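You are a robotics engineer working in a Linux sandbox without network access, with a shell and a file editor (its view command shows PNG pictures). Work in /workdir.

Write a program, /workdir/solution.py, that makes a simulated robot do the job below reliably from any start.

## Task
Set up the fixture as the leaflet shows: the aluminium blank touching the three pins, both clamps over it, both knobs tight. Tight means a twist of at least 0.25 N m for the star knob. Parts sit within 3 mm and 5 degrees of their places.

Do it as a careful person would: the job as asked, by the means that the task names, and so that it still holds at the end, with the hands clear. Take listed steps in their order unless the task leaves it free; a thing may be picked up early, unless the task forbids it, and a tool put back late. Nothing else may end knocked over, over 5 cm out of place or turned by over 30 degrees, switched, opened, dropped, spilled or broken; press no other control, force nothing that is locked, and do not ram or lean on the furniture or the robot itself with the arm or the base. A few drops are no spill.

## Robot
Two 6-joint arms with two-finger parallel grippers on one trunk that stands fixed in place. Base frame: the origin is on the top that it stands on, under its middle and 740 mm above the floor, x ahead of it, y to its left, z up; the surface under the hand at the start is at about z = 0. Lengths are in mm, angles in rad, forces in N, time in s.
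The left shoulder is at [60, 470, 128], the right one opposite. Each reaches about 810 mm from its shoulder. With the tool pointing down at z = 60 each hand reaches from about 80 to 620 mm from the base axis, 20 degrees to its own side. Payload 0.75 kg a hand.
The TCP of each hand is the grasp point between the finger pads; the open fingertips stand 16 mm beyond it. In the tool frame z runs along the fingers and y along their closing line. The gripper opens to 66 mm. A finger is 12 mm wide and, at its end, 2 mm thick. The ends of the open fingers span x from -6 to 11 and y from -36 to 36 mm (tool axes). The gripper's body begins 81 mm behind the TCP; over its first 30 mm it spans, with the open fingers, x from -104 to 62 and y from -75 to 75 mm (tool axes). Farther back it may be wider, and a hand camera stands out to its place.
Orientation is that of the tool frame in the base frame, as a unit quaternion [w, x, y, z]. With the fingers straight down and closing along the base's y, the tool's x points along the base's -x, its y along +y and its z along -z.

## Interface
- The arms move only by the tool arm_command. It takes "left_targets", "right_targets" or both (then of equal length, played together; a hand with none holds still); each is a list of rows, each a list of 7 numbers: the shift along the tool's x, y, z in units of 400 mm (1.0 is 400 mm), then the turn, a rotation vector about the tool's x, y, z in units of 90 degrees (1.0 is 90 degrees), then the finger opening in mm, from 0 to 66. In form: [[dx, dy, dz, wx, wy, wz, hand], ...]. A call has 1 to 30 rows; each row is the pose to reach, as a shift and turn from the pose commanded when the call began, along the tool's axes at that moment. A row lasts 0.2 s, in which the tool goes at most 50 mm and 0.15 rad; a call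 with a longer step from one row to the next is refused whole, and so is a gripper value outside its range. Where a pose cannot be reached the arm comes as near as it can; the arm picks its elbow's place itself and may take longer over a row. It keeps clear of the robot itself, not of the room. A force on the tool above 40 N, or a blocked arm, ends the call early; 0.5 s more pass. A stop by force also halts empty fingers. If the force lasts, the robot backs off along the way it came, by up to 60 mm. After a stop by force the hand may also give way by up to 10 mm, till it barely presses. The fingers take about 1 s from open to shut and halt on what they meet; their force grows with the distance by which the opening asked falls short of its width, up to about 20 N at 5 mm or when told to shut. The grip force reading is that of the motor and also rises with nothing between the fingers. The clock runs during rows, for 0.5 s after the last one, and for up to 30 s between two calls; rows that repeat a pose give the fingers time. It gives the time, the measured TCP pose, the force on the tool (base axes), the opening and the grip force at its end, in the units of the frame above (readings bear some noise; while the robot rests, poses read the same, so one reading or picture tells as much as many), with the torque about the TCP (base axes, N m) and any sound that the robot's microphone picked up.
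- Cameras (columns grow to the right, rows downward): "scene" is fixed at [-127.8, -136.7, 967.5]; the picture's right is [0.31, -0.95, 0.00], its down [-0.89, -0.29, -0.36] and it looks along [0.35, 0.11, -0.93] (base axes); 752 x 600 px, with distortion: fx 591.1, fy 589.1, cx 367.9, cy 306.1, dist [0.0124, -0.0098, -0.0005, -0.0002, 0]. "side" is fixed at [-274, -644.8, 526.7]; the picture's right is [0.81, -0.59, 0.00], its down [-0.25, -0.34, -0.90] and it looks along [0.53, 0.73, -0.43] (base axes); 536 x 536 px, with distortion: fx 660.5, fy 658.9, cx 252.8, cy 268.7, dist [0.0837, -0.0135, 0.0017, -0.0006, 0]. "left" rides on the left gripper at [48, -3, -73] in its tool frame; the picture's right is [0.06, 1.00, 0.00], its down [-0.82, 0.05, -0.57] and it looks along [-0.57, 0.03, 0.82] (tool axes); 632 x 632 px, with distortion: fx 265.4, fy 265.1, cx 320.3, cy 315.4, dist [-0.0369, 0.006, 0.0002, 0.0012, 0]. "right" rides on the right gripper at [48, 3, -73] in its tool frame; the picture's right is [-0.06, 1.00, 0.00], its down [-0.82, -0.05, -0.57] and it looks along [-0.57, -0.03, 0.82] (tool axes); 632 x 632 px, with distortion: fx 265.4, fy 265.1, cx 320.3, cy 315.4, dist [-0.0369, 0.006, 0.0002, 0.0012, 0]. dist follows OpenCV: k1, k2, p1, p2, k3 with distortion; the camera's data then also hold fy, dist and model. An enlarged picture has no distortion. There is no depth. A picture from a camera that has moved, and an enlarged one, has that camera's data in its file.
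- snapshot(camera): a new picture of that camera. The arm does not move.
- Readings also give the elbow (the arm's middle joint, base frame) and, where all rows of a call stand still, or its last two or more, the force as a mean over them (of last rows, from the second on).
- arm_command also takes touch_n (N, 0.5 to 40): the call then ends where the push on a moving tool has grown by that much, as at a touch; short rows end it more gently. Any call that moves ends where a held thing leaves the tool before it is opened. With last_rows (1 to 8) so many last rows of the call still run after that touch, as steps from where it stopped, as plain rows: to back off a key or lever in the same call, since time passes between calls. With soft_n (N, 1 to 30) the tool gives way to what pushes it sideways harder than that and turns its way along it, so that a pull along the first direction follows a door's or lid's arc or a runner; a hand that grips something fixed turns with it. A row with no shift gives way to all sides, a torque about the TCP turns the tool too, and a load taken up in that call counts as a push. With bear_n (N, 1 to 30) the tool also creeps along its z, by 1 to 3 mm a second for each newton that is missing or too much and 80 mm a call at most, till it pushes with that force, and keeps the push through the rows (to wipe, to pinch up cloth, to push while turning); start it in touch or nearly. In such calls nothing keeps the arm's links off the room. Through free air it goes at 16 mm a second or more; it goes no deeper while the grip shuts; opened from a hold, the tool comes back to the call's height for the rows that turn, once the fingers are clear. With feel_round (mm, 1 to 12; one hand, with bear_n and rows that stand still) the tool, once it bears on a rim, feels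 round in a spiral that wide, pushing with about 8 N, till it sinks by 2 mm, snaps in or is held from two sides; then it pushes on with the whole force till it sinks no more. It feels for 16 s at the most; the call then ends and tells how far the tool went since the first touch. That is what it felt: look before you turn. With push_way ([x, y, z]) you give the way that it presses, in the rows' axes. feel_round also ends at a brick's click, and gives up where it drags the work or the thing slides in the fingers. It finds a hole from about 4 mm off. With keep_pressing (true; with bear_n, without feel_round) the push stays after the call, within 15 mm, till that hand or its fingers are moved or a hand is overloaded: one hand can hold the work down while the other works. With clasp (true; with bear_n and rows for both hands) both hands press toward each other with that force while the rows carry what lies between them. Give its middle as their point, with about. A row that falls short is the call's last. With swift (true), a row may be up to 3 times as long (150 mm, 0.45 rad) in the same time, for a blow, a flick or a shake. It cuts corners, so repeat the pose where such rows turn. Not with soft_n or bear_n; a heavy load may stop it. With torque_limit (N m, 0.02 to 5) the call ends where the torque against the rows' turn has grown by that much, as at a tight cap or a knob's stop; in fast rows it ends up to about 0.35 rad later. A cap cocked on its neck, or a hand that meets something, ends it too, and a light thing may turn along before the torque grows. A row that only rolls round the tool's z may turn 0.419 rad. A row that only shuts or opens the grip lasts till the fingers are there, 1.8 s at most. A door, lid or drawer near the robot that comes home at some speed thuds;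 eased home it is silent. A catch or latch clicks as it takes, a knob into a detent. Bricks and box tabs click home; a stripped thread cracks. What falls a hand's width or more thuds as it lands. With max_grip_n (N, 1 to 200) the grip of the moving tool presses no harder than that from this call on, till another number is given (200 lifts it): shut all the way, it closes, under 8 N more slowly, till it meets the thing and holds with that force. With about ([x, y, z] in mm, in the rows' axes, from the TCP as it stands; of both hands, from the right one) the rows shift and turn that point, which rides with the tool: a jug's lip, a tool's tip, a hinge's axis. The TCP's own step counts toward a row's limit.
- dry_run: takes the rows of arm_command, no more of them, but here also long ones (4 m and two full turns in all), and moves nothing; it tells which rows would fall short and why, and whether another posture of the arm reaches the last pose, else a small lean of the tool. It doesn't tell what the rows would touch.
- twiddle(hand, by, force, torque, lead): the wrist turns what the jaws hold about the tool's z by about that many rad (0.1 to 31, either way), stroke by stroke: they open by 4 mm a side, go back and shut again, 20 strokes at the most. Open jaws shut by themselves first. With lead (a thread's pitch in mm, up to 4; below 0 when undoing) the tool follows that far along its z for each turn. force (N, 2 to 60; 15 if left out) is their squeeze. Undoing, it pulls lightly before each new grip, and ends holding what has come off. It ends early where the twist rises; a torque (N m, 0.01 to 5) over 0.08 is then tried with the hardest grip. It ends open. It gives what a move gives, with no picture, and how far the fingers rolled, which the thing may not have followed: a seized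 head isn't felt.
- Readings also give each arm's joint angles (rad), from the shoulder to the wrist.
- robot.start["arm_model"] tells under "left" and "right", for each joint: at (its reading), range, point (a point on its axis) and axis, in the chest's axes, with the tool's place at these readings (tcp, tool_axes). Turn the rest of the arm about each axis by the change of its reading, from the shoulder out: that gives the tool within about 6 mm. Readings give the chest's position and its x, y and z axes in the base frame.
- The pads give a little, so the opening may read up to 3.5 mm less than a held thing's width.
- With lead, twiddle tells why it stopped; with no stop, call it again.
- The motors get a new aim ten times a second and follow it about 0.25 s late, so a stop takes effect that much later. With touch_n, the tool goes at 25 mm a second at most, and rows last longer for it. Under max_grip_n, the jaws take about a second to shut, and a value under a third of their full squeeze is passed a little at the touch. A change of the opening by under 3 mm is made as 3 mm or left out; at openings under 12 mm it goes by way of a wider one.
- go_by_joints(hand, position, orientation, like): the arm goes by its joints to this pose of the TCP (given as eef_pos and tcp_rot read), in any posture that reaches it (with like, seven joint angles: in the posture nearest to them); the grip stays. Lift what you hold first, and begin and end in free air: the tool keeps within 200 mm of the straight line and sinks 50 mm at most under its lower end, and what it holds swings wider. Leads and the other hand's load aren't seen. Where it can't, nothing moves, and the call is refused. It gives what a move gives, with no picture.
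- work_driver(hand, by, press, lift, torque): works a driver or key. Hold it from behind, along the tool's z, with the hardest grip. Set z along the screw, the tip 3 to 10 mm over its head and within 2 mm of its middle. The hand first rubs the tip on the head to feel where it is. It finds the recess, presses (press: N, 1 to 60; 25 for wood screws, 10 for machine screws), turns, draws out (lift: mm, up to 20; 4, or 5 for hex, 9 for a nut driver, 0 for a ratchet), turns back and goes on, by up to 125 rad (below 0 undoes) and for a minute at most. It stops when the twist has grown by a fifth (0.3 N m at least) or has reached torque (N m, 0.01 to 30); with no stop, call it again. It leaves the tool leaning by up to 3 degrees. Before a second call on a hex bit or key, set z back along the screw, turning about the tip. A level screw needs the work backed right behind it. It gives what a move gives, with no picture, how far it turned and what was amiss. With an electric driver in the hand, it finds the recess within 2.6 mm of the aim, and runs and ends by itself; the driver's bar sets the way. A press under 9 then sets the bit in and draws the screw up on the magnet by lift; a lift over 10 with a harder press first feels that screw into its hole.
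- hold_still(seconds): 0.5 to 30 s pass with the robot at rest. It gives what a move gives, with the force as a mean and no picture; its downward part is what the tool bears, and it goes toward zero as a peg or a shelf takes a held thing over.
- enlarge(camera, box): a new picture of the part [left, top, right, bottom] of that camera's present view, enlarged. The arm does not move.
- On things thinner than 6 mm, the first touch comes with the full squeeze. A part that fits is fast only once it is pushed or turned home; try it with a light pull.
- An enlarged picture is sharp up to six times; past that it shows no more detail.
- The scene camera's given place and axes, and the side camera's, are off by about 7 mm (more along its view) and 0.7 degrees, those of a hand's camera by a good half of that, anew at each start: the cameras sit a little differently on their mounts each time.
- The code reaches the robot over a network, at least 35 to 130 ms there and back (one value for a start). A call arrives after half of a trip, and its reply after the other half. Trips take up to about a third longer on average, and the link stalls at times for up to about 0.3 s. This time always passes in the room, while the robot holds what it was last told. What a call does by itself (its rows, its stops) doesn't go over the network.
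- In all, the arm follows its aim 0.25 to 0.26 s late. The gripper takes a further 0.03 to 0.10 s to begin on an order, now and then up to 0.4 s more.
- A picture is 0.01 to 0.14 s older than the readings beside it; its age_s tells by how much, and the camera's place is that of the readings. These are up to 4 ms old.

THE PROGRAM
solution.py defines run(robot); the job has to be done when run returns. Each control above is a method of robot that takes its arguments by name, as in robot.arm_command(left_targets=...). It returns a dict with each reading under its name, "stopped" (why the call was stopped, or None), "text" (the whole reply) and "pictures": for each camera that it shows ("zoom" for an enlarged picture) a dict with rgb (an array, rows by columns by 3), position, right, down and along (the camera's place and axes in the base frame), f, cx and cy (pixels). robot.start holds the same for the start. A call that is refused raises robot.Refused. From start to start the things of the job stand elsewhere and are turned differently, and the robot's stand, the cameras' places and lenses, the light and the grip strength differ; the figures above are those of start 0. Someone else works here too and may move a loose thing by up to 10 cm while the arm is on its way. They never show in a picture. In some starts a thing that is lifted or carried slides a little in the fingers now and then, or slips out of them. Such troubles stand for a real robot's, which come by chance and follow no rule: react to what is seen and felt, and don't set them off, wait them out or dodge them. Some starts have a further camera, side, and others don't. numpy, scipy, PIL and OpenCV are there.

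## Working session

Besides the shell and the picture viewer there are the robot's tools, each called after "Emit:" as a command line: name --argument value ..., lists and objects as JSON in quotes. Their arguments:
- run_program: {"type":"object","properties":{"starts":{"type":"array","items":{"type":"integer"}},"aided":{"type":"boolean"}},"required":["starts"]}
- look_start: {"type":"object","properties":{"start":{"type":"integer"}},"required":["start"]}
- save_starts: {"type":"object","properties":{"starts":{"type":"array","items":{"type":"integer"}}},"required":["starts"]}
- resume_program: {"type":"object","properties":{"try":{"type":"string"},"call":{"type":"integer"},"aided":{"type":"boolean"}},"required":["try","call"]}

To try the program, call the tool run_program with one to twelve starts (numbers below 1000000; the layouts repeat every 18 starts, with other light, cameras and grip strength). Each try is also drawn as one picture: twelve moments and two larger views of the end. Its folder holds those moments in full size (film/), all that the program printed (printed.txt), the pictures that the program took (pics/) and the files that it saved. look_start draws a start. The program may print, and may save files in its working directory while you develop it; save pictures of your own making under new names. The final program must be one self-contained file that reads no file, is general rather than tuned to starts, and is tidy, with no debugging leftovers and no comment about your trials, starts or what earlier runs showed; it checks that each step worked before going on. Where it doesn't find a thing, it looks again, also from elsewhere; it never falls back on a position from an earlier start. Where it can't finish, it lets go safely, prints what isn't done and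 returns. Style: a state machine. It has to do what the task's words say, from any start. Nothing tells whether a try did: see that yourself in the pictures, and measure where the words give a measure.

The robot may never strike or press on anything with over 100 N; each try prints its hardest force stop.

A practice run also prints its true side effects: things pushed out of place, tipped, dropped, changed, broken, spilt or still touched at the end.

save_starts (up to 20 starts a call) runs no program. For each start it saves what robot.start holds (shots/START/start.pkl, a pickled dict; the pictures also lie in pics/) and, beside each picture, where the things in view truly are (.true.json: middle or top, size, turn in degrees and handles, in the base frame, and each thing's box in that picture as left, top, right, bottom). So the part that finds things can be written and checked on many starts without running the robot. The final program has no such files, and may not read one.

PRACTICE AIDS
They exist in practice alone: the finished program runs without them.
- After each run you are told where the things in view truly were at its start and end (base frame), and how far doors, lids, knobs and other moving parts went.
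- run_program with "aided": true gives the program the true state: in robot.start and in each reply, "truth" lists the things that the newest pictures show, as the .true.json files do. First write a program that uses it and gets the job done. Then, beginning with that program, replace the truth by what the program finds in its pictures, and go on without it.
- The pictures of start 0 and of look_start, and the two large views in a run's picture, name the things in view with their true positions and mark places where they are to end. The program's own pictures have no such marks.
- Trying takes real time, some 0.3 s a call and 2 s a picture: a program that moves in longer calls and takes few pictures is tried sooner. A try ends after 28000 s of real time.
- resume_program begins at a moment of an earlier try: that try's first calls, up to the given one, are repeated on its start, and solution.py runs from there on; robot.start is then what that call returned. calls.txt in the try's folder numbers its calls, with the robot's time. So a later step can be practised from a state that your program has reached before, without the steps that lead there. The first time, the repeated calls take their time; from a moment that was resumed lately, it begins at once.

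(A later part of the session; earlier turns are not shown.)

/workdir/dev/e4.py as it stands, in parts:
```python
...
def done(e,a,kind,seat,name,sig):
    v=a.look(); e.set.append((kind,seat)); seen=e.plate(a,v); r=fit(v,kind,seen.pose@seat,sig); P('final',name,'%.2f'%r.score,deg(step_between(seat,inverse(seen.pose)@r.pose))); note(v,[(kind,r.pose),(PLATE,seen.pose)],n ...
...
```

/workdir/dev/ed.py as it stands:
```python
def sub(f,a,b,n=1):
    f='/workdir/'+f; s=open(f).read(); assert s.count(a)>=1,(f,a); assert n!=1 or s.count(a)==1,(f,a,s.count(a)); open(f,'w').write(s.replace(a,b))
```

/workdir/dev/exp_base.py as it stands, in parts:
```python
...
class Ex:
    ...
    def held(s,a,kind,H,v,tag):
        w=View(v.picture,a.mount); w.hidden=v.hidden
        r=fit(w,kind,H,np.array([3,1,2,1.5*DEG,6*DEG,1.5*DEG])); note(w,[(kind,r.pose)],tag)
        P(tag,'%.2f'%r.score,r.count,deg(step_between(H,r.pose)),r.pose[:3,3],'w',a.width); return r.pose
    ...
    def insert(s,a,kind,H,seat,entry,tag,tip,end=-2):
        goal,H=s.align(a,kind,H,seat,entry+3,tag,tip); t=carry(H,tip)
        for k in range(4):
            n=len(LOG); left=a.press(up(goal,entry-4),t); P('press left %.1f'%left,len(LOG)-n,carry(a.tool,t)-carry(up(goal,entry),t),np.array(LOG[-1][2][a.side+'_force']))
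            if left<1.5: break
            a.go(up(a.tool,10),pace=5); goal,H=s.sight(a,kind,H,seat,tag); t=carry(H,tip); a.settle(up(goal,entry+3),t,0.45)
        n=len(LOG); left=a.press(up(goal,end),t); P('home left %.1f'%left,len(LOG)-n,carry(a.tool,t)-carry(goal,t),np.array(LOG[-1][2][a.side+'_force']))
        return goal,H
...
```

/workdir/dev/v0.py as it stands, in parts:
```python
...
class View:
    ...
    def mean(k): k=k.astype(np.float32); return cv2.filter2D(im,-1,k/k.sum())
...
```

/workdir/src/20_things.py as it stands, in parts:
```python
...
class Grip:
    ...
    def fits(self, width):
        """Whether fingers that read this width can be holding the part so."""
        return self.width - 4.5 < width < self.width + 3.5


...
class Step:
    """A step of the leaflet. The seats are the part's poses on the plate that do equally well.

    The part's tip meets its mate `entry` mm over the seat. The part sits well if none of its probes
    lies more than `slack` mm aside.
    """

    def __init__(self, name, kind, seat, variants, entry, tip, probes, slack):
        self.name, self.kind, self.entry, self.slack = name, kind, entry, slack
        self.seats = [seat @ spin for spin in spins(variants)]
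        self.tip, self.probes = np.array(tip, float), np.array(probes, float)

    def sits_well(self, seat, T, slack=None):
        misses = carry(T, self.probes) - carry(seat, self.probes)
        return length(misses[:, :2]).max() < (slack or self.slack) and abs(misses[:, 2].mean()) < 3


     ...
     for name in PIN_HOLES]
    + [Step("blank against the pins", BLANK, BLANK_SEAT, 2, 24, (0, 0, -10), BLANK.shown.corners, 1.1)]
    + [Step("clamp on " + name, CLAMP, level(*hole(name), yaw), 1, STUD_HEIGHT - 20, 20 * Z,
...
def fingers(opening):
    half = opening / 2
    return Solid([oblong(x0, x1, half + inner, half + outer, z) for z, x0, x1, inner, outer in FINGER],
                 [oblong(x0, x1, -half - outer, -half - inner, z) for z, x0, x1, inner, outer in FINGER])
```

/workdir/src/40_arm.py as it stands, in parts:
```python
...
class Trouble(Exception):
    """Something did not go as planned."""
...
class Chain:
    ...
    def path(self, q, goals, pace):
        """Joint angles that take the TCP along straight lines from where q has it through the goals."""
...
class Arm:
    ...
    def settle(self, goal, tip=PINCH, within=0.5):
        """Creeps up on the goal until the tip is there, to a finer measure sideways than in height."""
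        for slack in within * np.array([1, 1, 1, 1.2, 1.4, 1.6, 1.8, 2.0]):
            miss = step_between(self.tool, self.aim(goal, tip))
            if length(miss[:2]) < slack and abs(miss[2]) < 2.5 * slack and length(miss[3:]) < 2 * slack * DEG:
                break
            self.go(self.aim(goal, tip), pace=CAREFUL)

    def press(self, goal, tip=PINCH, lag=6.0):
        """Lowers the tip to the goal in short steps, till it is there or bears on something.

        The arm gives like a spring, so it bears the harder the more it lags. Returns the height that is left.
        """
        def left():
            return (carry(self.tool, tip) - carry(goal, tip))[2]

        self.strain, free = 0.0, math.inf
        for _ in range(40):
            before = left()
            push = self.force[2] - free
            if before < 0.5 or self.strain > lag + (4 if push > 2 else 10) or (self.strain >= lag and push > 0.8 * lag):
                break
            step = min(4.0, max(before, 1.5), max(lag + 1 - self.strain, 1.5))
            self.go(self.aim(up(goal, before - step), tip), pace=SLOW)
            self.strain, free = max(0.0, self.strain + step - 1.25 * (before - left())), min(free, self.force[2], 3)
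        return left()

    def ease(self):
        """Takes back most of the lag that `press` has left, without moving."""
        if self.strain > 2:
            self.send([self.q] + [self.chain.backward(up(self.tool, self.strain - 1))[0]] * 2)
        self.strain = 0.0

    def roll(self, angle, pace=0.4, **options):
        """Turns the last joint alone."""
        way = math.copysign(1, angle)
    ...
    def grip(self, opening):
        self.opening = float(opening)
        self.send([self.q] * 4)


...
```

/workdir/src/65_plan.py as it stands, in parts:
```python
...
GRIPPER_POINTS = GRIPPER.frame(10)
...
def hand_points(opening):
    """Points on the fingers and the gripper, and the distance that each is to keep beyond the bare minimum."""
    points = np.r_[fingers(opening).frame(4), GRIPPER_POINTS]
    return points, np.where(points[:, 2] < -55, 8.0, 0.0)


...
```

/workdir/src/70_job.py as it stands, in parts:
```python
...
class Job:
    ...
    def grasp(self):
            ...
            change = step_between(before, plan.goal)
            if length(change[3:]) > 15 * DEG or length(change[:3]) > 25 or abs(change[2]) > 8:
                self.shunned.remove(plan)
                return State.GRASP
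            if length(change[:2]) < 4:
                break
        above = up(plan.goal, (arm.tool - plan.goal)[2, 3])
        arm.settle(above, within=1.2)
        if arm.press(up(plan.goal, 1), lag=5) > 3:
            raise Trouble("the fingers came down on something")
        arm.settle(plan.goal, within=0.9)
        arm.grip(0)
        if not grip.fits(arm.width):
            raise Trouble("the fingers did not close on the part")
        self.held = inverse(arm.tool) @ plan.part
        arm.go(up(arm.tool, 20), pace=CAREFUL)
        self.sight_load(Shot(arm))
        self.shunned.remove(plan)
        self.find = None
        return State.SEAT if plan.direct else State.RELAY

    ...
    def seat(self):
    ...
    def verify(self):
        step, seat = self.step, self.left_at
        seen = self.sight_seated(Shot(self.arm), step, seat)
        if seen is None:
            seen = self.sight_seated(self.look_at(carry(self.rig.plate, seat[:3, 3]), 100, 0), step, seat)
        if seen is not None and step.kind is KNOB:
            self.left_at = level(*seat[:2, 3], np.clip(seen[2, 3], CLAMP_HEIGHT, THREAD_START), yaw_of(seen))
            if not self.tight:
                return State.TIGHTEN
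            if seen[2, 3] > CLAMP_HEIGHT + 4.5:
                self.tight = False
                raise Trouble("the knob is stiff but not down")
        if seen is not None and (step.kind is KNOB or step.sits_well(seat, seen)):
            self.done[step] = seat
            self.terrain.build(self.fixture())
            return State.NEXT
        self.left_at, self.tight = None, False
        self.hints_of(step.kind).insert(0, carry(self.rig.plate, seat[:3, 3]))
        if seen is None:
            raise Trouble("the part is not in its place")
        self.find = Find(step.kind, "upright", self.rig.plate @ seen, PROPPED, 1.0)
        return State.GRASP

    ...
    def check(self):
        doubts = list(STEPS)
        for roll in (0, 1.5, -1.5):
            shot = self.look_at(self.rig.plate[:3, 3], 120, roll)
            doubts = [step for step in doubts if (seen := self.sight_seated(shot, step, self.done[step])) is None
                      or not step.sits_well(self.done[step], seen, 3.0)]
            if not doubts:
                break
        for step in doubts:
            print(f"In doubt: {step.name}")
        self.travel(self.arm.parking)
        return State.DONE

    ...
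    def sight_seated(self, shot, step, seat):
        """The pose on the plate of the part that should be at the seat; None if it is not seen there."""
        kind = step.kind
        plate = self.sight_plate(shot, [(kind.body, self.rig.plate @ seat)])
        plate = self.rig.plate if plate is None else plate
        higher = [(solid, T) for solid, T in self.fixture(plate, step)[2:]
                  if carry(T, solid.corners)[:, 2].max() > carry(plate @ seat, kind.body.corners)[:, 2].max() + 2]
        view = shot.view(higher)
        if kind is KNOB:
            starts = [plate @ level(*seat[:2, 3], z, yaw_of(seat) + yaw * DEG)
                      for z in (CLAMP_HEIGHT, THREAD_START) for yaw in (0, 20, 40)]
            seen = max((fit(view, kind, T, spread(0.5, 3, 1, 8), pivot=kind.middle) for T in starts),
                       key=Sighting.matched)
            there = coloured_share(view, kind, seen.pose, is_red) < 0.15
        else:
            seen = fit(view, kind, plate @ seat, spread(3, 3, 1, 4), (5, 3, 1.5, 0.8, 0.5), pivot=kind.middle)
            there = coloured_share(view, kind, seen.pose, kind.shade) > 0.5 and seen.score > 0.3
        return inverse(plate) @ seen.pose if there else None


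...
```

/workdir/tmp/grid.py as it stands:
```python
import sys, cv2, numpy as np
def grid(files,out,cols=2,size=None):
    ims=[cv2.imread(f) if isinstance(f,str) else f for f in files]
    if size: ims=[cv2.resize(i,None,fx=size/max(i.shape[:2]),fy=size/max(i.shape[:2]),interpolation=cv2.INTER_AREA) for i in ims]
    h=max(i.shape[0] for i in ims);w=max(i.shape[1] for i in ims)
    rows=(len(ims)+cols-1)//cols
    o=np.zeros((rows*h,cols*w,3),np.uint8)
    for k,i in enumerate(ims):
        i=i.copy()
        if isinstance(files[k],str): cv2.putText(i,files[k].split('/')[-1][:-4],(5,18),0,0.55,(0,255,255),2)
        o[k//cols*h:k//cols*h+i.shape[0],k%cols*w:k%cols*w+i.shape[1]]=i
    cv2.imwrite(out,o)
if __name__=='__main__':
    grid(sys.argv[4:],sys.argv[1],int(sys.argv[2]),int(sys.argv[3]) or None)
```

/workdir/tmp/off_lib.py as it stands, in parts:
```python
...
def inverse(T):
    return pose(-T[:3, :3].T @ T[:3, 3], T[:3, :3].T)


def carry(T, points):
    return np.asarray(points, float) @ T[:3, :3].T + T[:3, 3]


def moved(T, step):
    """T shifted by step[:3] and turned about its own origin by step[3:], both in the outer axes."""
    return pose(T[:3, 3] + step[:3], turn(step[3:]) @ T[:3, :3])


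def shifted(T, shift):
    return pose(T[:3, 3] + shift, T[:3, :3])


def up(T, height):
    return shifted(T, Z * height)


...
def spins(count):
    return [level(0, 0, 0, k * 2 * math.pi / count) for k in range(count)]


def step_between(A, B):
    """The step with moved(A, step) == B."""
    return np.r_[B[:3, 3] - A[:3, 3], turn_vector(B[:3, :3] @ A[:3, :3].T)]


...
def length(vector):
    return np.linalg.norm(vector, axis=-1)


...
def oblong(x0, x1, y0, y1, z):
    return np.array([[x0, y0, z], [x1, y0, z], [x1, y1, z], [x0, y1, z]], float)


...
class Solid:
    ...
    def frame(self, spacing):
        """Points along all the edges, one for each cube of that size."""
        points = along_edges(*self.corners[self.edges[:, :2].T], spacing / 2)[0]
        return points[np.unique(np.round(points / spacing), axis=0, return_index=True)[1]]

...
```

```bash
cd /workdir && python3 tmp/grid.py tmp/g.png 3 640 runs/021_start1/n0185_find.jpg runs/021_start1/n0214_load.jpg runs/021_start2/n0253_find.jpg runs/021_start8/n0196_find.jpg runs/021_start14/n0321_find.jpg runs/021_start4/n0684_find.jpg && awk -F'[][]' '$2>=229 && $2<=275' runs/021_start1/out.txt | grep -v ' plate \|settle\|route' | cut -c1-150 | head -30; cat dev/offline.py; cat tmp/calls.py
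```

```text
[229]  put down (array([390., 220.,   0.]), array([0., 0., 1.]))
[231]  load 0.38 [ 0.4  0.  -0.6  0.   0.   0. ] vs plan [-2.4 -4.   2.1  1.6  0.4  0.6] w 14.6
[237]  press 5 [ 0.5 -0.4  9.4] strain 6.8 F [-0.2 -2.2  9.3]
[240] == LOCATE pin in A4 left t=362
[244]  parts pin [('upright', 389, 222, 25, 0.99, '')]
[244] == GRASP pin in A4 left t=369
[245]  plan left direct w 16 o 38 c 0 tilt 2 at [388.7 217.6  36.5] q [ 0.7  0.3  1.8 -0.   1.1  0.8] effort 0.1
[248]  parts pin [('upright', 389, 223, 25, 0.9, '')]
[257]  press 8 [ 0.2  0.  -0.2] strain 0.0 F [-0.1 -0.9  1.7]
[260]  load 1.00 [-0.   0.4 -0.2  0.   0.   0. ] vs plan [-0.2  0.3 -0.1  0.1 -0.2  0.3] w 14.6
[260] == SEAT pin in A4 left t=395
[263]  load 1.00 [ 0.2  0.  -0.2 -0.   0.   0. ] vs plan [-0.   0.3 -0.3  0.1 -0.1  0.3] w 14.6
[266]  load 1.00 [-0.1  0.   0.1 -0.  -0.  -0. ] vs plan [-0.1  0.3 -0.2  0.1 -0.1  0.3] w 14.6
[273]  press 3 [ 0.7  0.2 -0.7] strain 0.8 F [ 2.2 -1.1  1.9]
# restore a checkpoint offline:  python3 dev/offline.py RUN call state script   (JOB is the job; fake robot replays snapshots if STEP)
import sys, os, glob, pickle, shutil
os.chdir('/workdir')
src=''.join(open(f).read()+'\n\n' for f in sorted(glob.glob('src/*.py'))+['dev/trace.py'])
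open('tmp/off_lib.py','w').write(src)
exec(compile(src,'/workdir/tmp/off_lib.py','exec'))
sys.path.insert(0,'/workdir/tmp'); from grid import grid
np.set_printoptions(precision=2,suppress=True,linewidth=170)
FULL=pickle.load(open('runs/%s/log.pkl'%sys.argv[1],'rb'))
class End(BaseException): pass
class Fake:
    class Refused(Exception): pass
    def __getattr__(s,n):
        if n=='dry_run': return lambda **k:{'text':''}
        raise End()
JOB=J=restore(Fake(),sys.argv[1],int(sys.argv[2]),sys.argv[3])
def shot_at(i):
    """The Shot of a logged snapshot, with the checkpoint's calibration."""
    side=FULL[i][1]['camera']; arm=[a for a in J.arms if a.side==side][0]
    arm.read([l[2] for l in FULL[:i] if l[0]=='arm_command'][-1])
    s=Shot.__new__(Shot); s.arm,s.q,s.width=arm,arm.q,arm.width; s.picture={**_unpack(FULL[i][2])['pictures'][side],'_t':i}; return s
script=open(sys.argv[4]).read()
shutil.rmtree('tmp/off',ignore_errors=True); os.makedirs('tmp/off'); os.chdir('tmp/off')
try: exec(script)
except End: pass
if os.path.exists('out.txt'): print(open('out.txt').read()[-3000:])
import pickle,sys,numpy as np
np.set_printoptions(precision=1,suppress=True,linewidth=200)
L=pickle.load(open('runs/%s/log.pkl'%sys.argv[1],'rb')); last={}
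for i in range(int(sys.argv[2])-3,int(sys.argv[3])+1):
    n,kw,r=L[i]
    if n!='arm_command': continue
    s='left' if 'left_targets' in kw else 'right'; row=np.array(kw[s+'_targets'][-1]); q=np.array(r[s+'_joint angles'])[[0,1,3,4,5,6]]
    if i>=int(sys.argv[2]): print(i,'cmd',row[:3]*400,row[3:6]*90,'pos',np.array(r[s+'_eef_pos']),'dq',(q-last.get(s,q))*1000,'F',np.array(r[s+'_force']))
    last[s]=q
```

View /workdir/tmp/g.png

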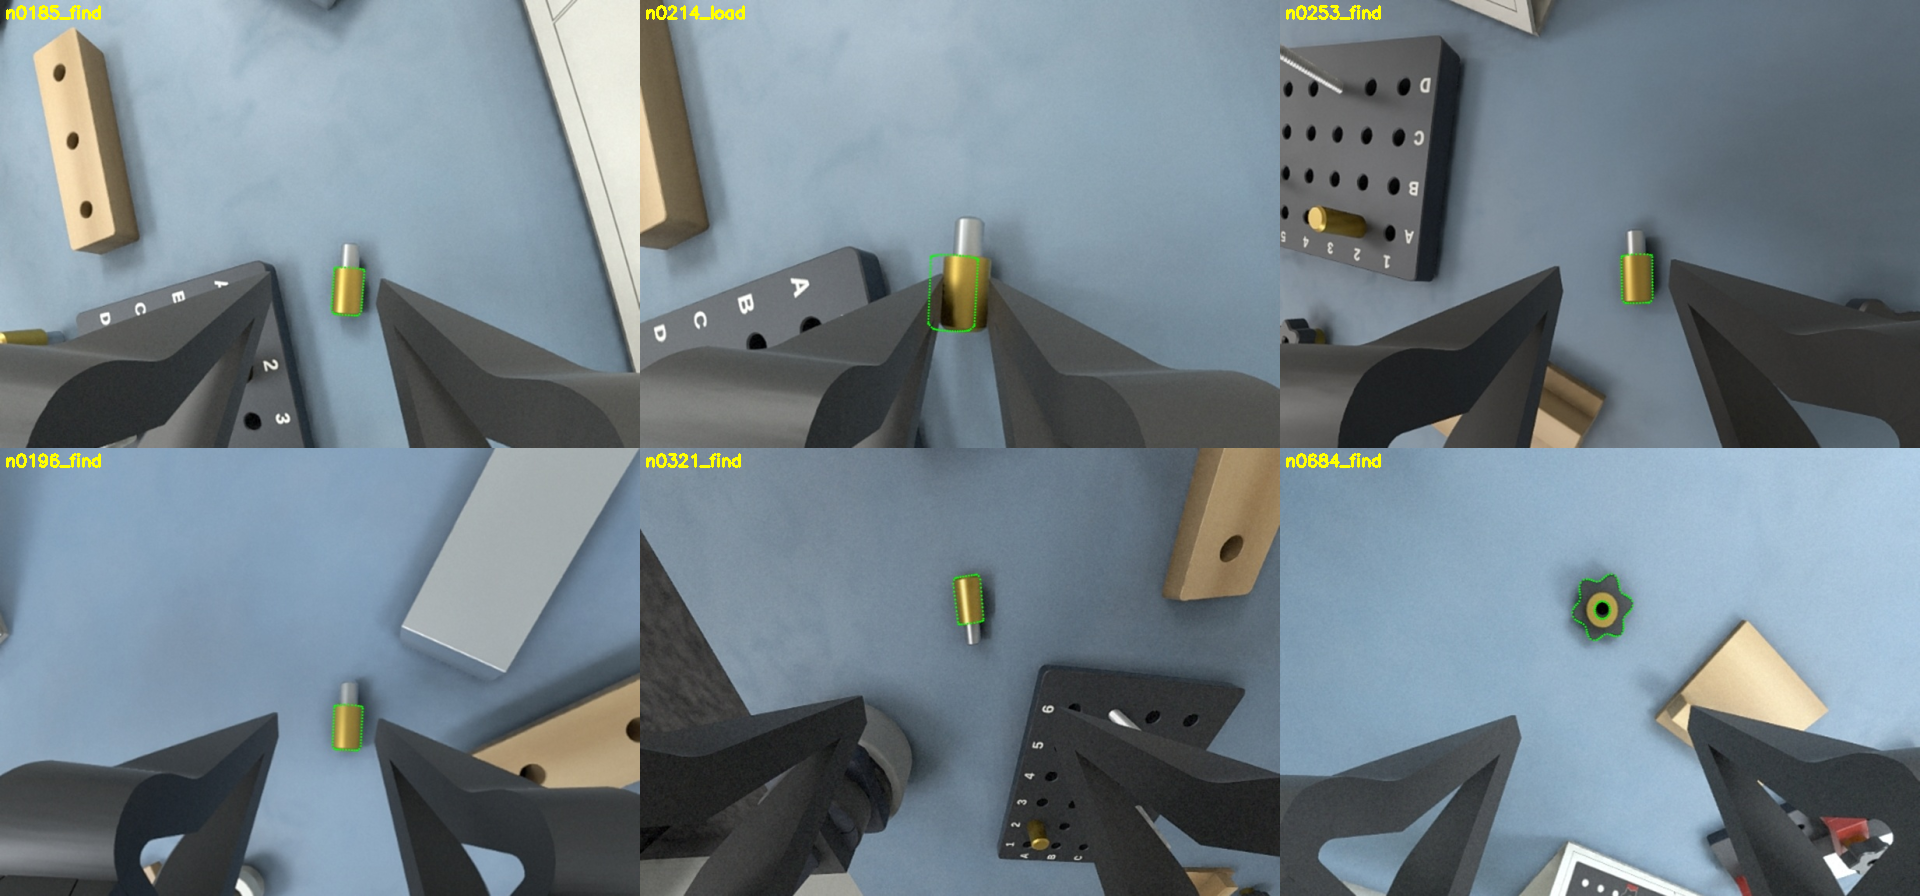

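```bash
cd /workdir && python3 tmp/calls.py 021_start2 262 272 | cut -c1-190; echo; python3 tmp/calls.py 021_start1 196 213| cut -c1-190; echo; python3 tmp/calls.py 021_start0 628 639| cut -c1-190; grep -h -A4 'plan .* relay w 16 .* tilt [2-5][0-9] ' runs/02[01]*/out.txt | grep 'plan\|press' | cut -c1-150
```

```text
262 cmd [-2.7 -0.8  3.4] [ 0.1 -0.  -0.2] pos [ 377.9 -286.9   39.5] dq [  0.   9.  10.  47. -10. -49.] F [ 2.1 -0.6  2.8]
263 cmd [1.6 4.  2.8] [-0.1  0.4  0.2] pos [ 380.3 -285.8   36.2] dq [  2.  15.   0.  49. -16. -56.] F [ 1.2 -0.1  2.9]
264 cmd [-5.2  1.5  2.7] [ 0.  -0.2  0.1] pos [ 377.9 -286.4   32.3] dq [ -2.   7.   9.  19.  -2. -22.] F [0.3 1.2 3.4]
265 cmd [1.1 1.9 3.3] [ 0.   0.3 -0.1] pos [ 380.6 -285.9   29.6] dq [  0.  14.   0.  53. -15. -56.] F [0.1 0.1 3.8]
266 cmd [-5.3  0.9  2.8] [ 0.  -0.2  0.1] pos [ 376.7 -287.6   23.2] dq [ -5.  11.  14.  36.  -2. -44.] F [1.1 1.4 2.6]
267 cmd [4.4 0.  4.5] [ 0.1  0.4 -0.3] pos [ 379.  -287.6   19.9] dq [  0.  14.  -2.  40. -14. -35.] F [-7.  -3.7  6.1]
268 cmd [-0.7 -1.5  3. ] [ 0.1 -0.  -0.2] pos [ 379.1 -287.7   19.6] dq [ 0.  2.  0. -5.  2.  0.] F [-14.5  -9.   12.8]
269 cmd [-0.4 -0.5  2.4] [0. 0. 0.] pos [ 380.2 -287.2   19.5] dq [ 0.  1. -2. 14. -4. -5.] F [-16.6 -11.2  18.7]
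270 cmd [-1.3  0.6  1.4] [ 0.2 -0.3 -0.4] pos [ 381.3 -286.4   19.5] dq [  0.   4.   0.  26.   0. -33.] F [-18.4 -12.2  21.7]
271 cmd [-5.3  0.3  2. ] [ 0.1 -1.   0.1] pos [ 381.4 -286.4   19.5] dq [ -4.   0.  -1.   0.   5. -11.] F [-18.  -10.9  22.1]
272 cmd [-4.8 -1.2  2.3] [ 0.1 -0.1 -0.3] pos [ 381.5 -286.2   19.8] dq [  0.   0.   1.  21.   0. -22.] F [-0.8  0.1  2.1]

196 cmd [-1.   0.1  4.4] [0.2 0.2 0.2] pos [348.6 121.   50.3] dq [0. 7. 0. 0. 0. 0.] F [ 0.2 -0.9  1.6]
197 cmd [-1.4  1.1  3. ] [-0.   0.   0.1] pos [348.8 121.   47.6] dq [ -1.   0.   7.   0. -12.   0.] F [ 0.6 -1.   2.3]
198 cmd [-0.6  1.3  3.2] [ 0.5 -0.4 -1.1] pos [347.5 121.1  40.8] dq [  0.   7.  11.   7. -16.  14.] F [ 2.2 -4.5  1.9]
199 cmd [-1.4  2.8  1.6] [-0.3 -0.1  0.1] pos [347.4 121.3  36.9] dq [ 0.  8. -2.  0.  0.  0.] F [-4.1  5.   0.5]
200 cmd [-1.8  2.8  1.7] [-0.2 -0.2 -0. ] pos [349.  120.7  34.4] dq [-2.  7. -4.  0. -5.  0.] F [-6.2  7.8  1. ]
201 cmd [-2.3 -1.3  6.3] [0.4 0.4 0.4] pos [349.5 120.7  31. ] dq [  0.   0.   9.   0. -16.   0.] F [ 0.3 -1.5  2.5]
202 cmd [-1.3 -1.2 -0.3] [-0.5 -0.2 -0.2] pos [349.3 121.1  28.3] dq [ 0.  0.  9.  0. -8.  0.] F [ 2.6 -3.6  1.4]
203 cmd [-3.2  0.8  7.4] [0.4 0.4 0. ] pos [348.2 122.4  24.3] dq [  0.   0.  14.   2. -13.   2.] F [ 0.7 -1.1  1.8]
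204 cmd [-2.7  3.1 -0.1] [-0.5 -0.3  0.2] pos [348.4 121.9  18.8] dq [ 0. 13. -4.  0. -7.  0.] F [-5.3  8.2  1.7]
205 cmd [-0.6  1.2  1.8] [ 0.2 -0.3 -1.1] pos [348.4 121.6  18.4] dq [ 0.  0.  0.  0.  0. 21.] F [-4.2  7.2  4.2]
206 cmd [-1.9 -0.9  2.4] [0.1 0.3 0.4] pos [348.4 121.6  18.3] dq [0. 1. 0. 0. 0. 4.] F [-0.7  2.7  5.8]
207 cmd [-1.1  0.4  1.3] [0.  0.  0.1] pos [348.5 121.5  18.3] dq [0. 0. 0. 0. 0. 0.] F [-3.   6.2  8.5]
208 cmd [-0.8 -0.4  2.6] [0.2 0.2 0.1] pos [348.5 121.4  18.2] dq [ 0.  0. -1.  0.  0.  0.] F [-5.9  8.6  9.1]
209 cmd [-1.4  0.6  2.1] [-0.   0.   0.1] pos [348.6 121.4  18.2] dq [ 0.  0.  0. -2.  0.  0.] F [-5.1  8.9 11.2]
210 cmd [-0.8  0.8  2.3] [ 0.2 -0.4  0.7] pos [348.8 121.4  18.1] dq [ 0.  0.  0.  0.  0. -2.] F [ 0.4  0.4 15.9]
211 cmd [-2.4 -0.4  1.7] [-0.2  0.2  0.1] pos [348.8 121.4  18. ] dq [0. 0. 0. 0. 0. 0.] F [ 0.7 -0.5 16.9]
212 cmd [0. 0. 0.] [0. 0. 0.] pos [354.8 119.6  15.2] dq [ -4.   2.   0.  -9. -29.  -2.] F [ 5.3 -3.  12. ]
213 cmd [ 12.8  -4.5 -27.2] [-1.2 -0.9 -0.2] pos [344.5 120.9  19.3] dq [ 11.  -2.   0.  16.  43. -16.] F [ 0.   0.8 -4.4]

628 cmd [-2.7  0.9 -2.3] [ 0.5  0.1 -0.2] pos [452.6 -90.6  69.5] dq [  0.   2.   8.   2. -11.   1.] F [8.4 8.5 0. ]
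629 cmd [ 1.9  1.6 13.4] [-0.9 -0.3  0.2] pos [453.5 -89.9  67.2] dq [  0.   2.   7.   0. -12.   0.] F [-0.2  0.5  2.1]
630 cmd [-0.2  0.1 -5.4] [ 0.9  0.3 -0. ] pos [452.4 -91.8  61.3] dq [  0.   0.  19.  -2. -14.   0.] F [8.3 7.8 0.1]
631 cmd [-1.7 -1.5 12.1] [-0.7 -0.2 -0.2] pos [452.6 -91.7  58.4] dq [ 0.  2.  4. -2. -5.  0.] F [-4.  -3.8 -0.1]
632 cmd [-0.6  0.2  5.5] [-0.3 -0.1 -0. ] pos [452.  -91.3  51.6] dq [  0.  10.   7.   2. -11.   0.] F [-6.3 -6.  -0.4]
633 cmd [ 2.8 -3.   0.9] [0.6 0.2 0.2] pos [453.9 -89.3  49.1] dq [  0.   7.  -5.   0. -10.   0.] F [-5.5 -5.   0.4]
634 cmd [-0.9  2.8 -2.4] [0.4 0.1 0. ] pos [453.8 -89.2  48.8] dq [0. 0. 0. 0. 0. 0.] F [5.7 4.5 0.8]
635 cmd [1.7 2.3 1.5] [-0.   0.   0.2] pos [451.1 -91.7  39. ] dq [  0.   0.  35.   0. -25.   0.] F [ 5.6  5.5 -2.2]
636 cmd [-1.  -2.4  4.1] [ 0.8  0.2 -0.2] pos [453.4 -89.3  38.6] dq [  0.   0.   1.   2. -19.   0.] F [6.3 6.4 0.1]
637 cmd [2.1 2.  2.4] [-0.   0.   0.3] pos [451.6 -90.7  33. ] dq [  0.  -2.  20.   0. -16.   0.] F [ 8.2  8.9 -1.2]
638 cmd [ 1.7 -1.5 10.4] [-0.4 -0.1  0.1] pos [452.4 -90.8  32.8] dq [ 0.  0.  1. -2. -3.  2.] F [-8.7 -7.8 -0.1]
639 cmd [-1.9  0.4  3.7] [-0.3 -0.1 -0.2] pos [454.3 -89.7  32.1] dq [  0.   2.  -1.  -4. -11.   0.] F [-1.4 -2.8  2.6]
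[210]  plan right relay w 16 o 25 c 0 tilt 33 at [ 359.5 -168.9   19.1] q [0.6 0.6 1.5 0.5 1.4 1.3] effort 3.5
[226]  press 13 [ 0.9  1.4 -0.7] strain 0.0 F [2.  1.2 0.5]
[312]  plan left relay w 16 o 38 c 2 tilt 32 at [213.5  64.1  19.1] q [ 1.   0.7  1.4 -0.5  1.6 -1.2] effort 6.0
[333]  press 17 [ 0.9 -0.1  0.6] strain 5.4 F [ 4.7  0.2 12.6]
[220]  plan left relay w 16 o 38 c 0 tilt 33 at [432.3 215.5  18.6] q [ 0.4  0.6  1.5 -0.5  1.3 -0.5] effort 2.1
[242]  press 15 [0.9 0.3 1.7] strain 5.3 F [ 2.9  1.5 11.5]
[74]  plan left relay w 16 o 38 c 0 tilt 29 at [345.8 163.1  16.1] q [1.  0.4 1.9 0.6 1.  1.2] effort 1.3
[92]  press 14 [ 0.3 -0.5 -0.1] strain 0.7 F [ 0.3 -1.4  4.2]
[182]  plan left relay w 16 o 38 c 0 tilt 33 at [353.5 114.8  18.2] q [1.  0.9 1.  0.2 1.8 1. ] effort 2.5
[208]  press 20 [0.4 0.2 1.5] strain 6.3 F [-5.9  8.6  9.1]
[249]  plan right relay w 16 o 38 c 0 tilt 33 at [ 382.5 -286.3   18.3] q [0.3 0.1 2.4 1.1 0.4 2. ] effort 2.1
[270]  press 15 [ 2.  -0.2  2. ] strain 6.0 F [-18.4 -12.2  21.7]
[280]  plan right relay w 16 o 38 c 0 tilt 33 at [ 382.9 -285.6   18.2] q [0.3 0.1 2.4 1.1 0.4 2. ] effort 2.0
[298]  press 15 [1.2 0.1 2.3] strain 6.1 F [-12.   -7.6  14.9]
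[309]  plan right relay w 16 o 25 c 0 tilt 47 at [ 386.7 -283.9   21.2] q [ 0.4  0.1  2.5  2.3  0.4 -2.3] effort 7.9
[328]  press 12 [ 0.2 -0.1 -0.7] strain 0.0 F [0.1 0.6 4. ]
[119]  plan right relay w 16 o 38 c 0 tilt 31 at [ 164.6 -189.4   15.9] q [ 1.3 -0.1  2.6 -1.   0.2 -2. ] effort 2.8
[137]  press 13 [ 1.3 -0.1  0.2] strain 1.1 F [-2.3 -4.9 12.2]
[176]  plan left relay w 16 o 38 c 2 tilt 21 at [235.9 267.3  45.9] q [ 1.  -0.2  2.5  0.4  0.6 -2.5] effort 11.9
[182]  plan left relay w 16 o 38 c 2 tilt 0 at [241.4 269.9  57.8] q [ 0.8 -0.1  2.3 -0.   0.9 -0.8] effort 2.3
[192]  plan left relay w 16 o 38 c 0 tilt 33 at [299.8 323.7  18.2] q [ 0.8 -0.1  2.7  1.3  0.4  1.7] effort 4.5
[212]  press 14 [ 0.3 -1.3  2.6] strain 5.1 F [-16.    8.   22.3]
[221]  plan left relay w 16 o 38 c 0 tilt 47 at [303.1 320.6  21.5] q [ 0.8 -0.1  2.8  2.2  0.5 -2.4] effort 9.4
[227]  plan left relay w 16 o 38 c 0 tilt 32 at [327.6 312.8  20.6] q [ 0.4  0.4  1.8 -0.2  1.4  0.2] effort 2.4
[233]  plan left relay w 16 o 25 c 0 tilt 46 at [302.6 320.6  20.9] q [ 0.8 -0.1  2.8  2.2  0.5 -2.4] effort 8.7
[255]  press 15 [-0.1 -0.7  0.5] strain 5.2 F [-16.   9.  20.]
```

```bash
cd /workdir && cat dev/ed.py && cat tmp/mkset.py tmp/t7.py && cp -r src tmp/src_021 && python3 - <<'E'
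import sys; sys.path.insert(0,'dev')
from ed import sub
# A: one-sided checks
sub('src/20_things.py','''    The part's tip meets its mate `entry` mm over the seat. The part sits well if none of its probes
    lies more than `slack` mm aside.
    """

    def __init__(self, name, kind, seat, variants, entry, tip, probes, slack):
        self.name, self.kind, self.entry, self.slack = name, kind, entry, slack
        self.seats = [seat @ spin for spin in spins(variants)]
        self.tip, self.probes = np.array(tip, float), np.array(probes, float)

    def sits_well(self, seat, T, slack=None):
        misses = carry(T, self.probes) - carry(seat, self.probes)
        return length(misses[:, :2]).max() < (slack or self.slack) and abs(misses[:, 2].mean()) < 3
''','''    The part's tip meets its mate `entry` mm over the seat. It sits well if it is down and none of its
    probes lies more than `slack` mm aside, or any amount towards its `stops`.
    """

    def __init__(self, name, kind, seat, variants, entry, tip, probes, slack, stops=(0, 0)):
        self.name, self.kind, self.entry, self.slack = name, kind, entry, slack
        self.seats = [seat @ spin for spin in spins(variants)]
        self.tip, self.probes, self.stops = np.array(tip, float), np.array(probes, float), np.array(stops)

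    def sits_well(self, seat, T, leeway=0.0):
        misses = carry(T, self.probes) - carry(seat, self.probes)
        aside = misses[:, :2] - self.stops * np.clip(misses[:, :2] * self.stops, 0, 2)
        return length(aside).max() < self.slack + leeway and -8 < misses[:, 2].mean() < 4 + leeway
''')
sub('src/20_things.py','probes lies more than `slack` mm aside, or any amount towards its `stops`.','probes lies more than `slack` mm aside, beyond the play that it has towards its `stops`.')
sub('src/20_things.py','BLANK.shown.corners, 1.1)]','BLANK.shown.corners, 0.7, (-1, 1))]')
sub('src/70_job.py','step.sits_well(seat, seen)):','step.sits_well(seat, seen, min(0.2 * self.grasps, 1))):')
sub('src/70_job.py','step.sits_well(self.done[step], seen, 3.0)]','step.sits_well(self.done[step], seen, 1.2)]')
sub('src/70_job.py','kind.shade) > 0.5 and seen.score > 0.3','kind.shade) > 0.35 and seen.score > 0.3')
# E: pads, contact
sub('src/65_plan.py','''    points = np.r_[fingers(opening).frame(4), GRIPPER_POINTS]
''','''    pads = oblong(-6, 11, -opening / 2 - 2, opening / 2 + 2, 16)
    points = np.r_[fingers(opening).frame(4), pads, GRIPPER_POINTS]
''')
sub('src/40_arm.py','''        self.strain, free = 0.0, math.inf
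        for _ in range(40):
            before = left()
            push = self.force[2] - free
''','''        self.strain = 0.0
        for _ in range(40):
            before, push = left(), self.force[2] - 2.5
''')
sub('src/40_arm.py','''            self.strain, free = max(0.0, self.strain + step - 1.25 * (before - left())), min(free, self.force[2], 3)
''','''            self.strain = max(0.0, self.strain + step - 1.25 * (before - left()))
''')
sub('src/70_job.py','''        if arm.press(up(plan.goal, 1), lag=5) > 3:
            raise Trouble("the fingers came down on something")
        arm.settle(plan.goal, within=0.9)
        arm.grip(0)
        if not grip.fits(arm.width):
            raise Trouble("the fingers did not close on the part")
        self.held = inverse(arm.tool) @ plan.part
''','''        if arm.press(up(plan.goal, 1), lag=4) > 3.5:
            raise Trouble("the fingers came down on something")
        if arm.force[2] > 7:
            arm.ease()
        else:
            arm.settle(plan.goal, within=0.9)
        arm.grip(0)
        if not grip.fits(arm.width):
            raise Trouble("the fingers did not close on the part")
        self.held = shifted(grip.held, carry(inverse(arm.tool), plan.part[:3, 3]) * [1, 0, 1] - grip.held[:3, 3] * [1, 0, 1])
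''')
sub('src/70_job.py','''shifted(grip.held, carry(inverse(arm.tool), plan.part[:3, 3]) * [1, 0, 1] - grip.held[:3, 3] * [1, 0, 1])''','''shifted(grip.held, (inverse(arm.tool) @ plan.part - grip.held)[:3, 3] * [1, 0, 1])''')
E
```

```text
def sub(f,a,b,n=1):
    f='/workdir/'+f; s=open(f).read(); assert s.count(a)>=1,(f,a); assert n!=1 or s.count(a)==1,(f,a,s.count(a)); open(f,'w').write(s.replace(a,b))
# all logged hand views (any kind) with the layout's truth -> tmp/set.pkl
import sys,glob,pickle,re,numpy as np
sys.path.insert(0,'dev'); from layouts import things
out=[]
for d in sorted(glob.glob('runs/01[78]*')+glob.glob('runs/02*')):
    try: L=pickle.load(open(d+'/log.pkl','rb')); V=pickle.load(open(d+'/views.pkl','rb'))
    except Exception as e: continue
    n=int(re.findall(r'start(\d+)',d)[0]); T=things(n); seen=set()
    for v in V:
        s=v['shot']
        if (s['index'],v['kind']) in seen: continue
        seen.add((s['index'],v['kind']))
        out.append({**v,'run':d[5:],'pic':L[s['index']][2]['pictures'][s['side']],'truth':[(t['name'],t['centre']) for t in T]})
pickle.dump(out,open('tmp/set.pkl','wb')); print(len(out))
# detection scores vs layout truth:  python3 tmp/t7.py kind [lo hi]
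exec(open('tmp/t5.py').read())
import collections,time; SPLIT=bool(os.environ.get("SPLIT"))
name={'knob':'star knob','pin':'locating pin','clamp':'strap clamp','blank':'aluminium blank'}[sys.argv[1]]; k=KINDS[sys.argv[1]]
lo,hi=map(float,sys.argv[2:4]) if len(sys.argv)>3 else (0.5,0.7)
good=collections.defaultdict(list); bad=[]; miss=0; ims=[]; used=collections.defaultdict(list); t0=time.time()
first=min(i for i,s in enumerate(STEPS) if s.kind is k)
for v in SET:
    if len(v['done'])>first and v['kind']!=sys.argv[1]: continue
    if SPLIT and v["near"] is None: continue
    cam=v['shot']['tool']@v['shot']['mount']
    if any(length(step_between(cam,c)[:3])<15 for c in used[v['run'][4:]]): continue
    used[v['run'][4:]].append(cam)
    view=view_of(v,k); F=[f for f in find_parts(view,k,floor_of(v),lambda p:-20<p[0]<505 and abs(p[1])<560,SPLIT) if f.place[0]<505]
    T=[np.array(c) for n,c in v['truth'] if n==name]
    for f in F:
        true=min(length((f.place-c)[:2]) for c in T)<16; d=length(f.place-cam[:3,3])
        (good['near' if d<230 else 'far'] if true else bad).append(round(float(f.score),2))
        if (true and d<230 and (f.score<hi or f.rest!='upright')) or (not true and f.score>lo):
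            im=draw(view,[(k,f.pose)],size=125); cv2.putText(im,'%s %d %s'%(v['run'][1:3]+v['run'][9:],v['call'],f.rest[:4]),(2,10),0,0.35,(0,255,255),1); cv2.putText(im,'%.2f'%f.score,(2,120),0,0.45,(0,255,0) if true else (0,0,255),1); ims.append((not true,f.score,im))
for n in good: print(n,len(good[n]),np.percentile(good[n],[0,5,10,25,50,90]))
print('false',len(bad),sorted(bad)[-25:],'t',int(time.time()-t0))
ims.sort(key=lambda x:(x[0],x[1]*(-1 if x[0] else 1))); a=[i[2] for i in ims if not i[0]][:30]+[i[2] for i in ims if i[0]][:30]
if a: grid(a,'tmp/g.png',10)
```

```bash
cd /workdir && python3 - <<'E'
import sys; sys.path.insert(0,'dev')
from ed import sub
sub('src/70_job.py','''shifted(grip.held, (inverse(arm.tool) @ plan.part - grip.held)[:3, 3] * [1, 0, 1])''','''moved(grip.held, step_between(grip.held, inverse(arm.tool) @ plan.part) * [1, 0, 1, 0, 1, 0])''')
E
cat tmp/t5.py; python3 tmp/mkset.py; ls -la tmp/set.pkl; python3 tmp/grid.py tmp/g.png 3 640 runs/021_start14/n0{132_seated_pin,136_find,142_find,146_find,156_find,172_find}.jpg
```

```text
exec(open('dev/dbg.py').read())
SET=pickle.load(open('tmp/set.pkl','rb'))
def view_of(v,k):
    s=v['shot']; view=View({**v['pic'],'rgb':cv2.imdecode(np.frombuffer(v['pic']['rgb'],np.uint8),1)},s['tool']@s['mount'])
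    cov=[(PLATE.body,v['plate']),(STUD_RODS,v['plate'])]+[(st.kind.body,v['plate']@v['done'][st.name]) for st in STEPS if st.name in v['done']]
    for solid,T in [(fingers(s['width']),s['tool'])]+cov[0 if k is KNOB else 2:]: view.hide(solid,T,2.0)
    return view
def floor_of(v): return lambda p:16*(np.abs(carry(inverse(v['plate']),p)[:2])<PLATE_HALF).all()
1441
-rw-r--r-- 1 agent agent 548571590 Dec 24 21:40 tmp/set.pkl
```

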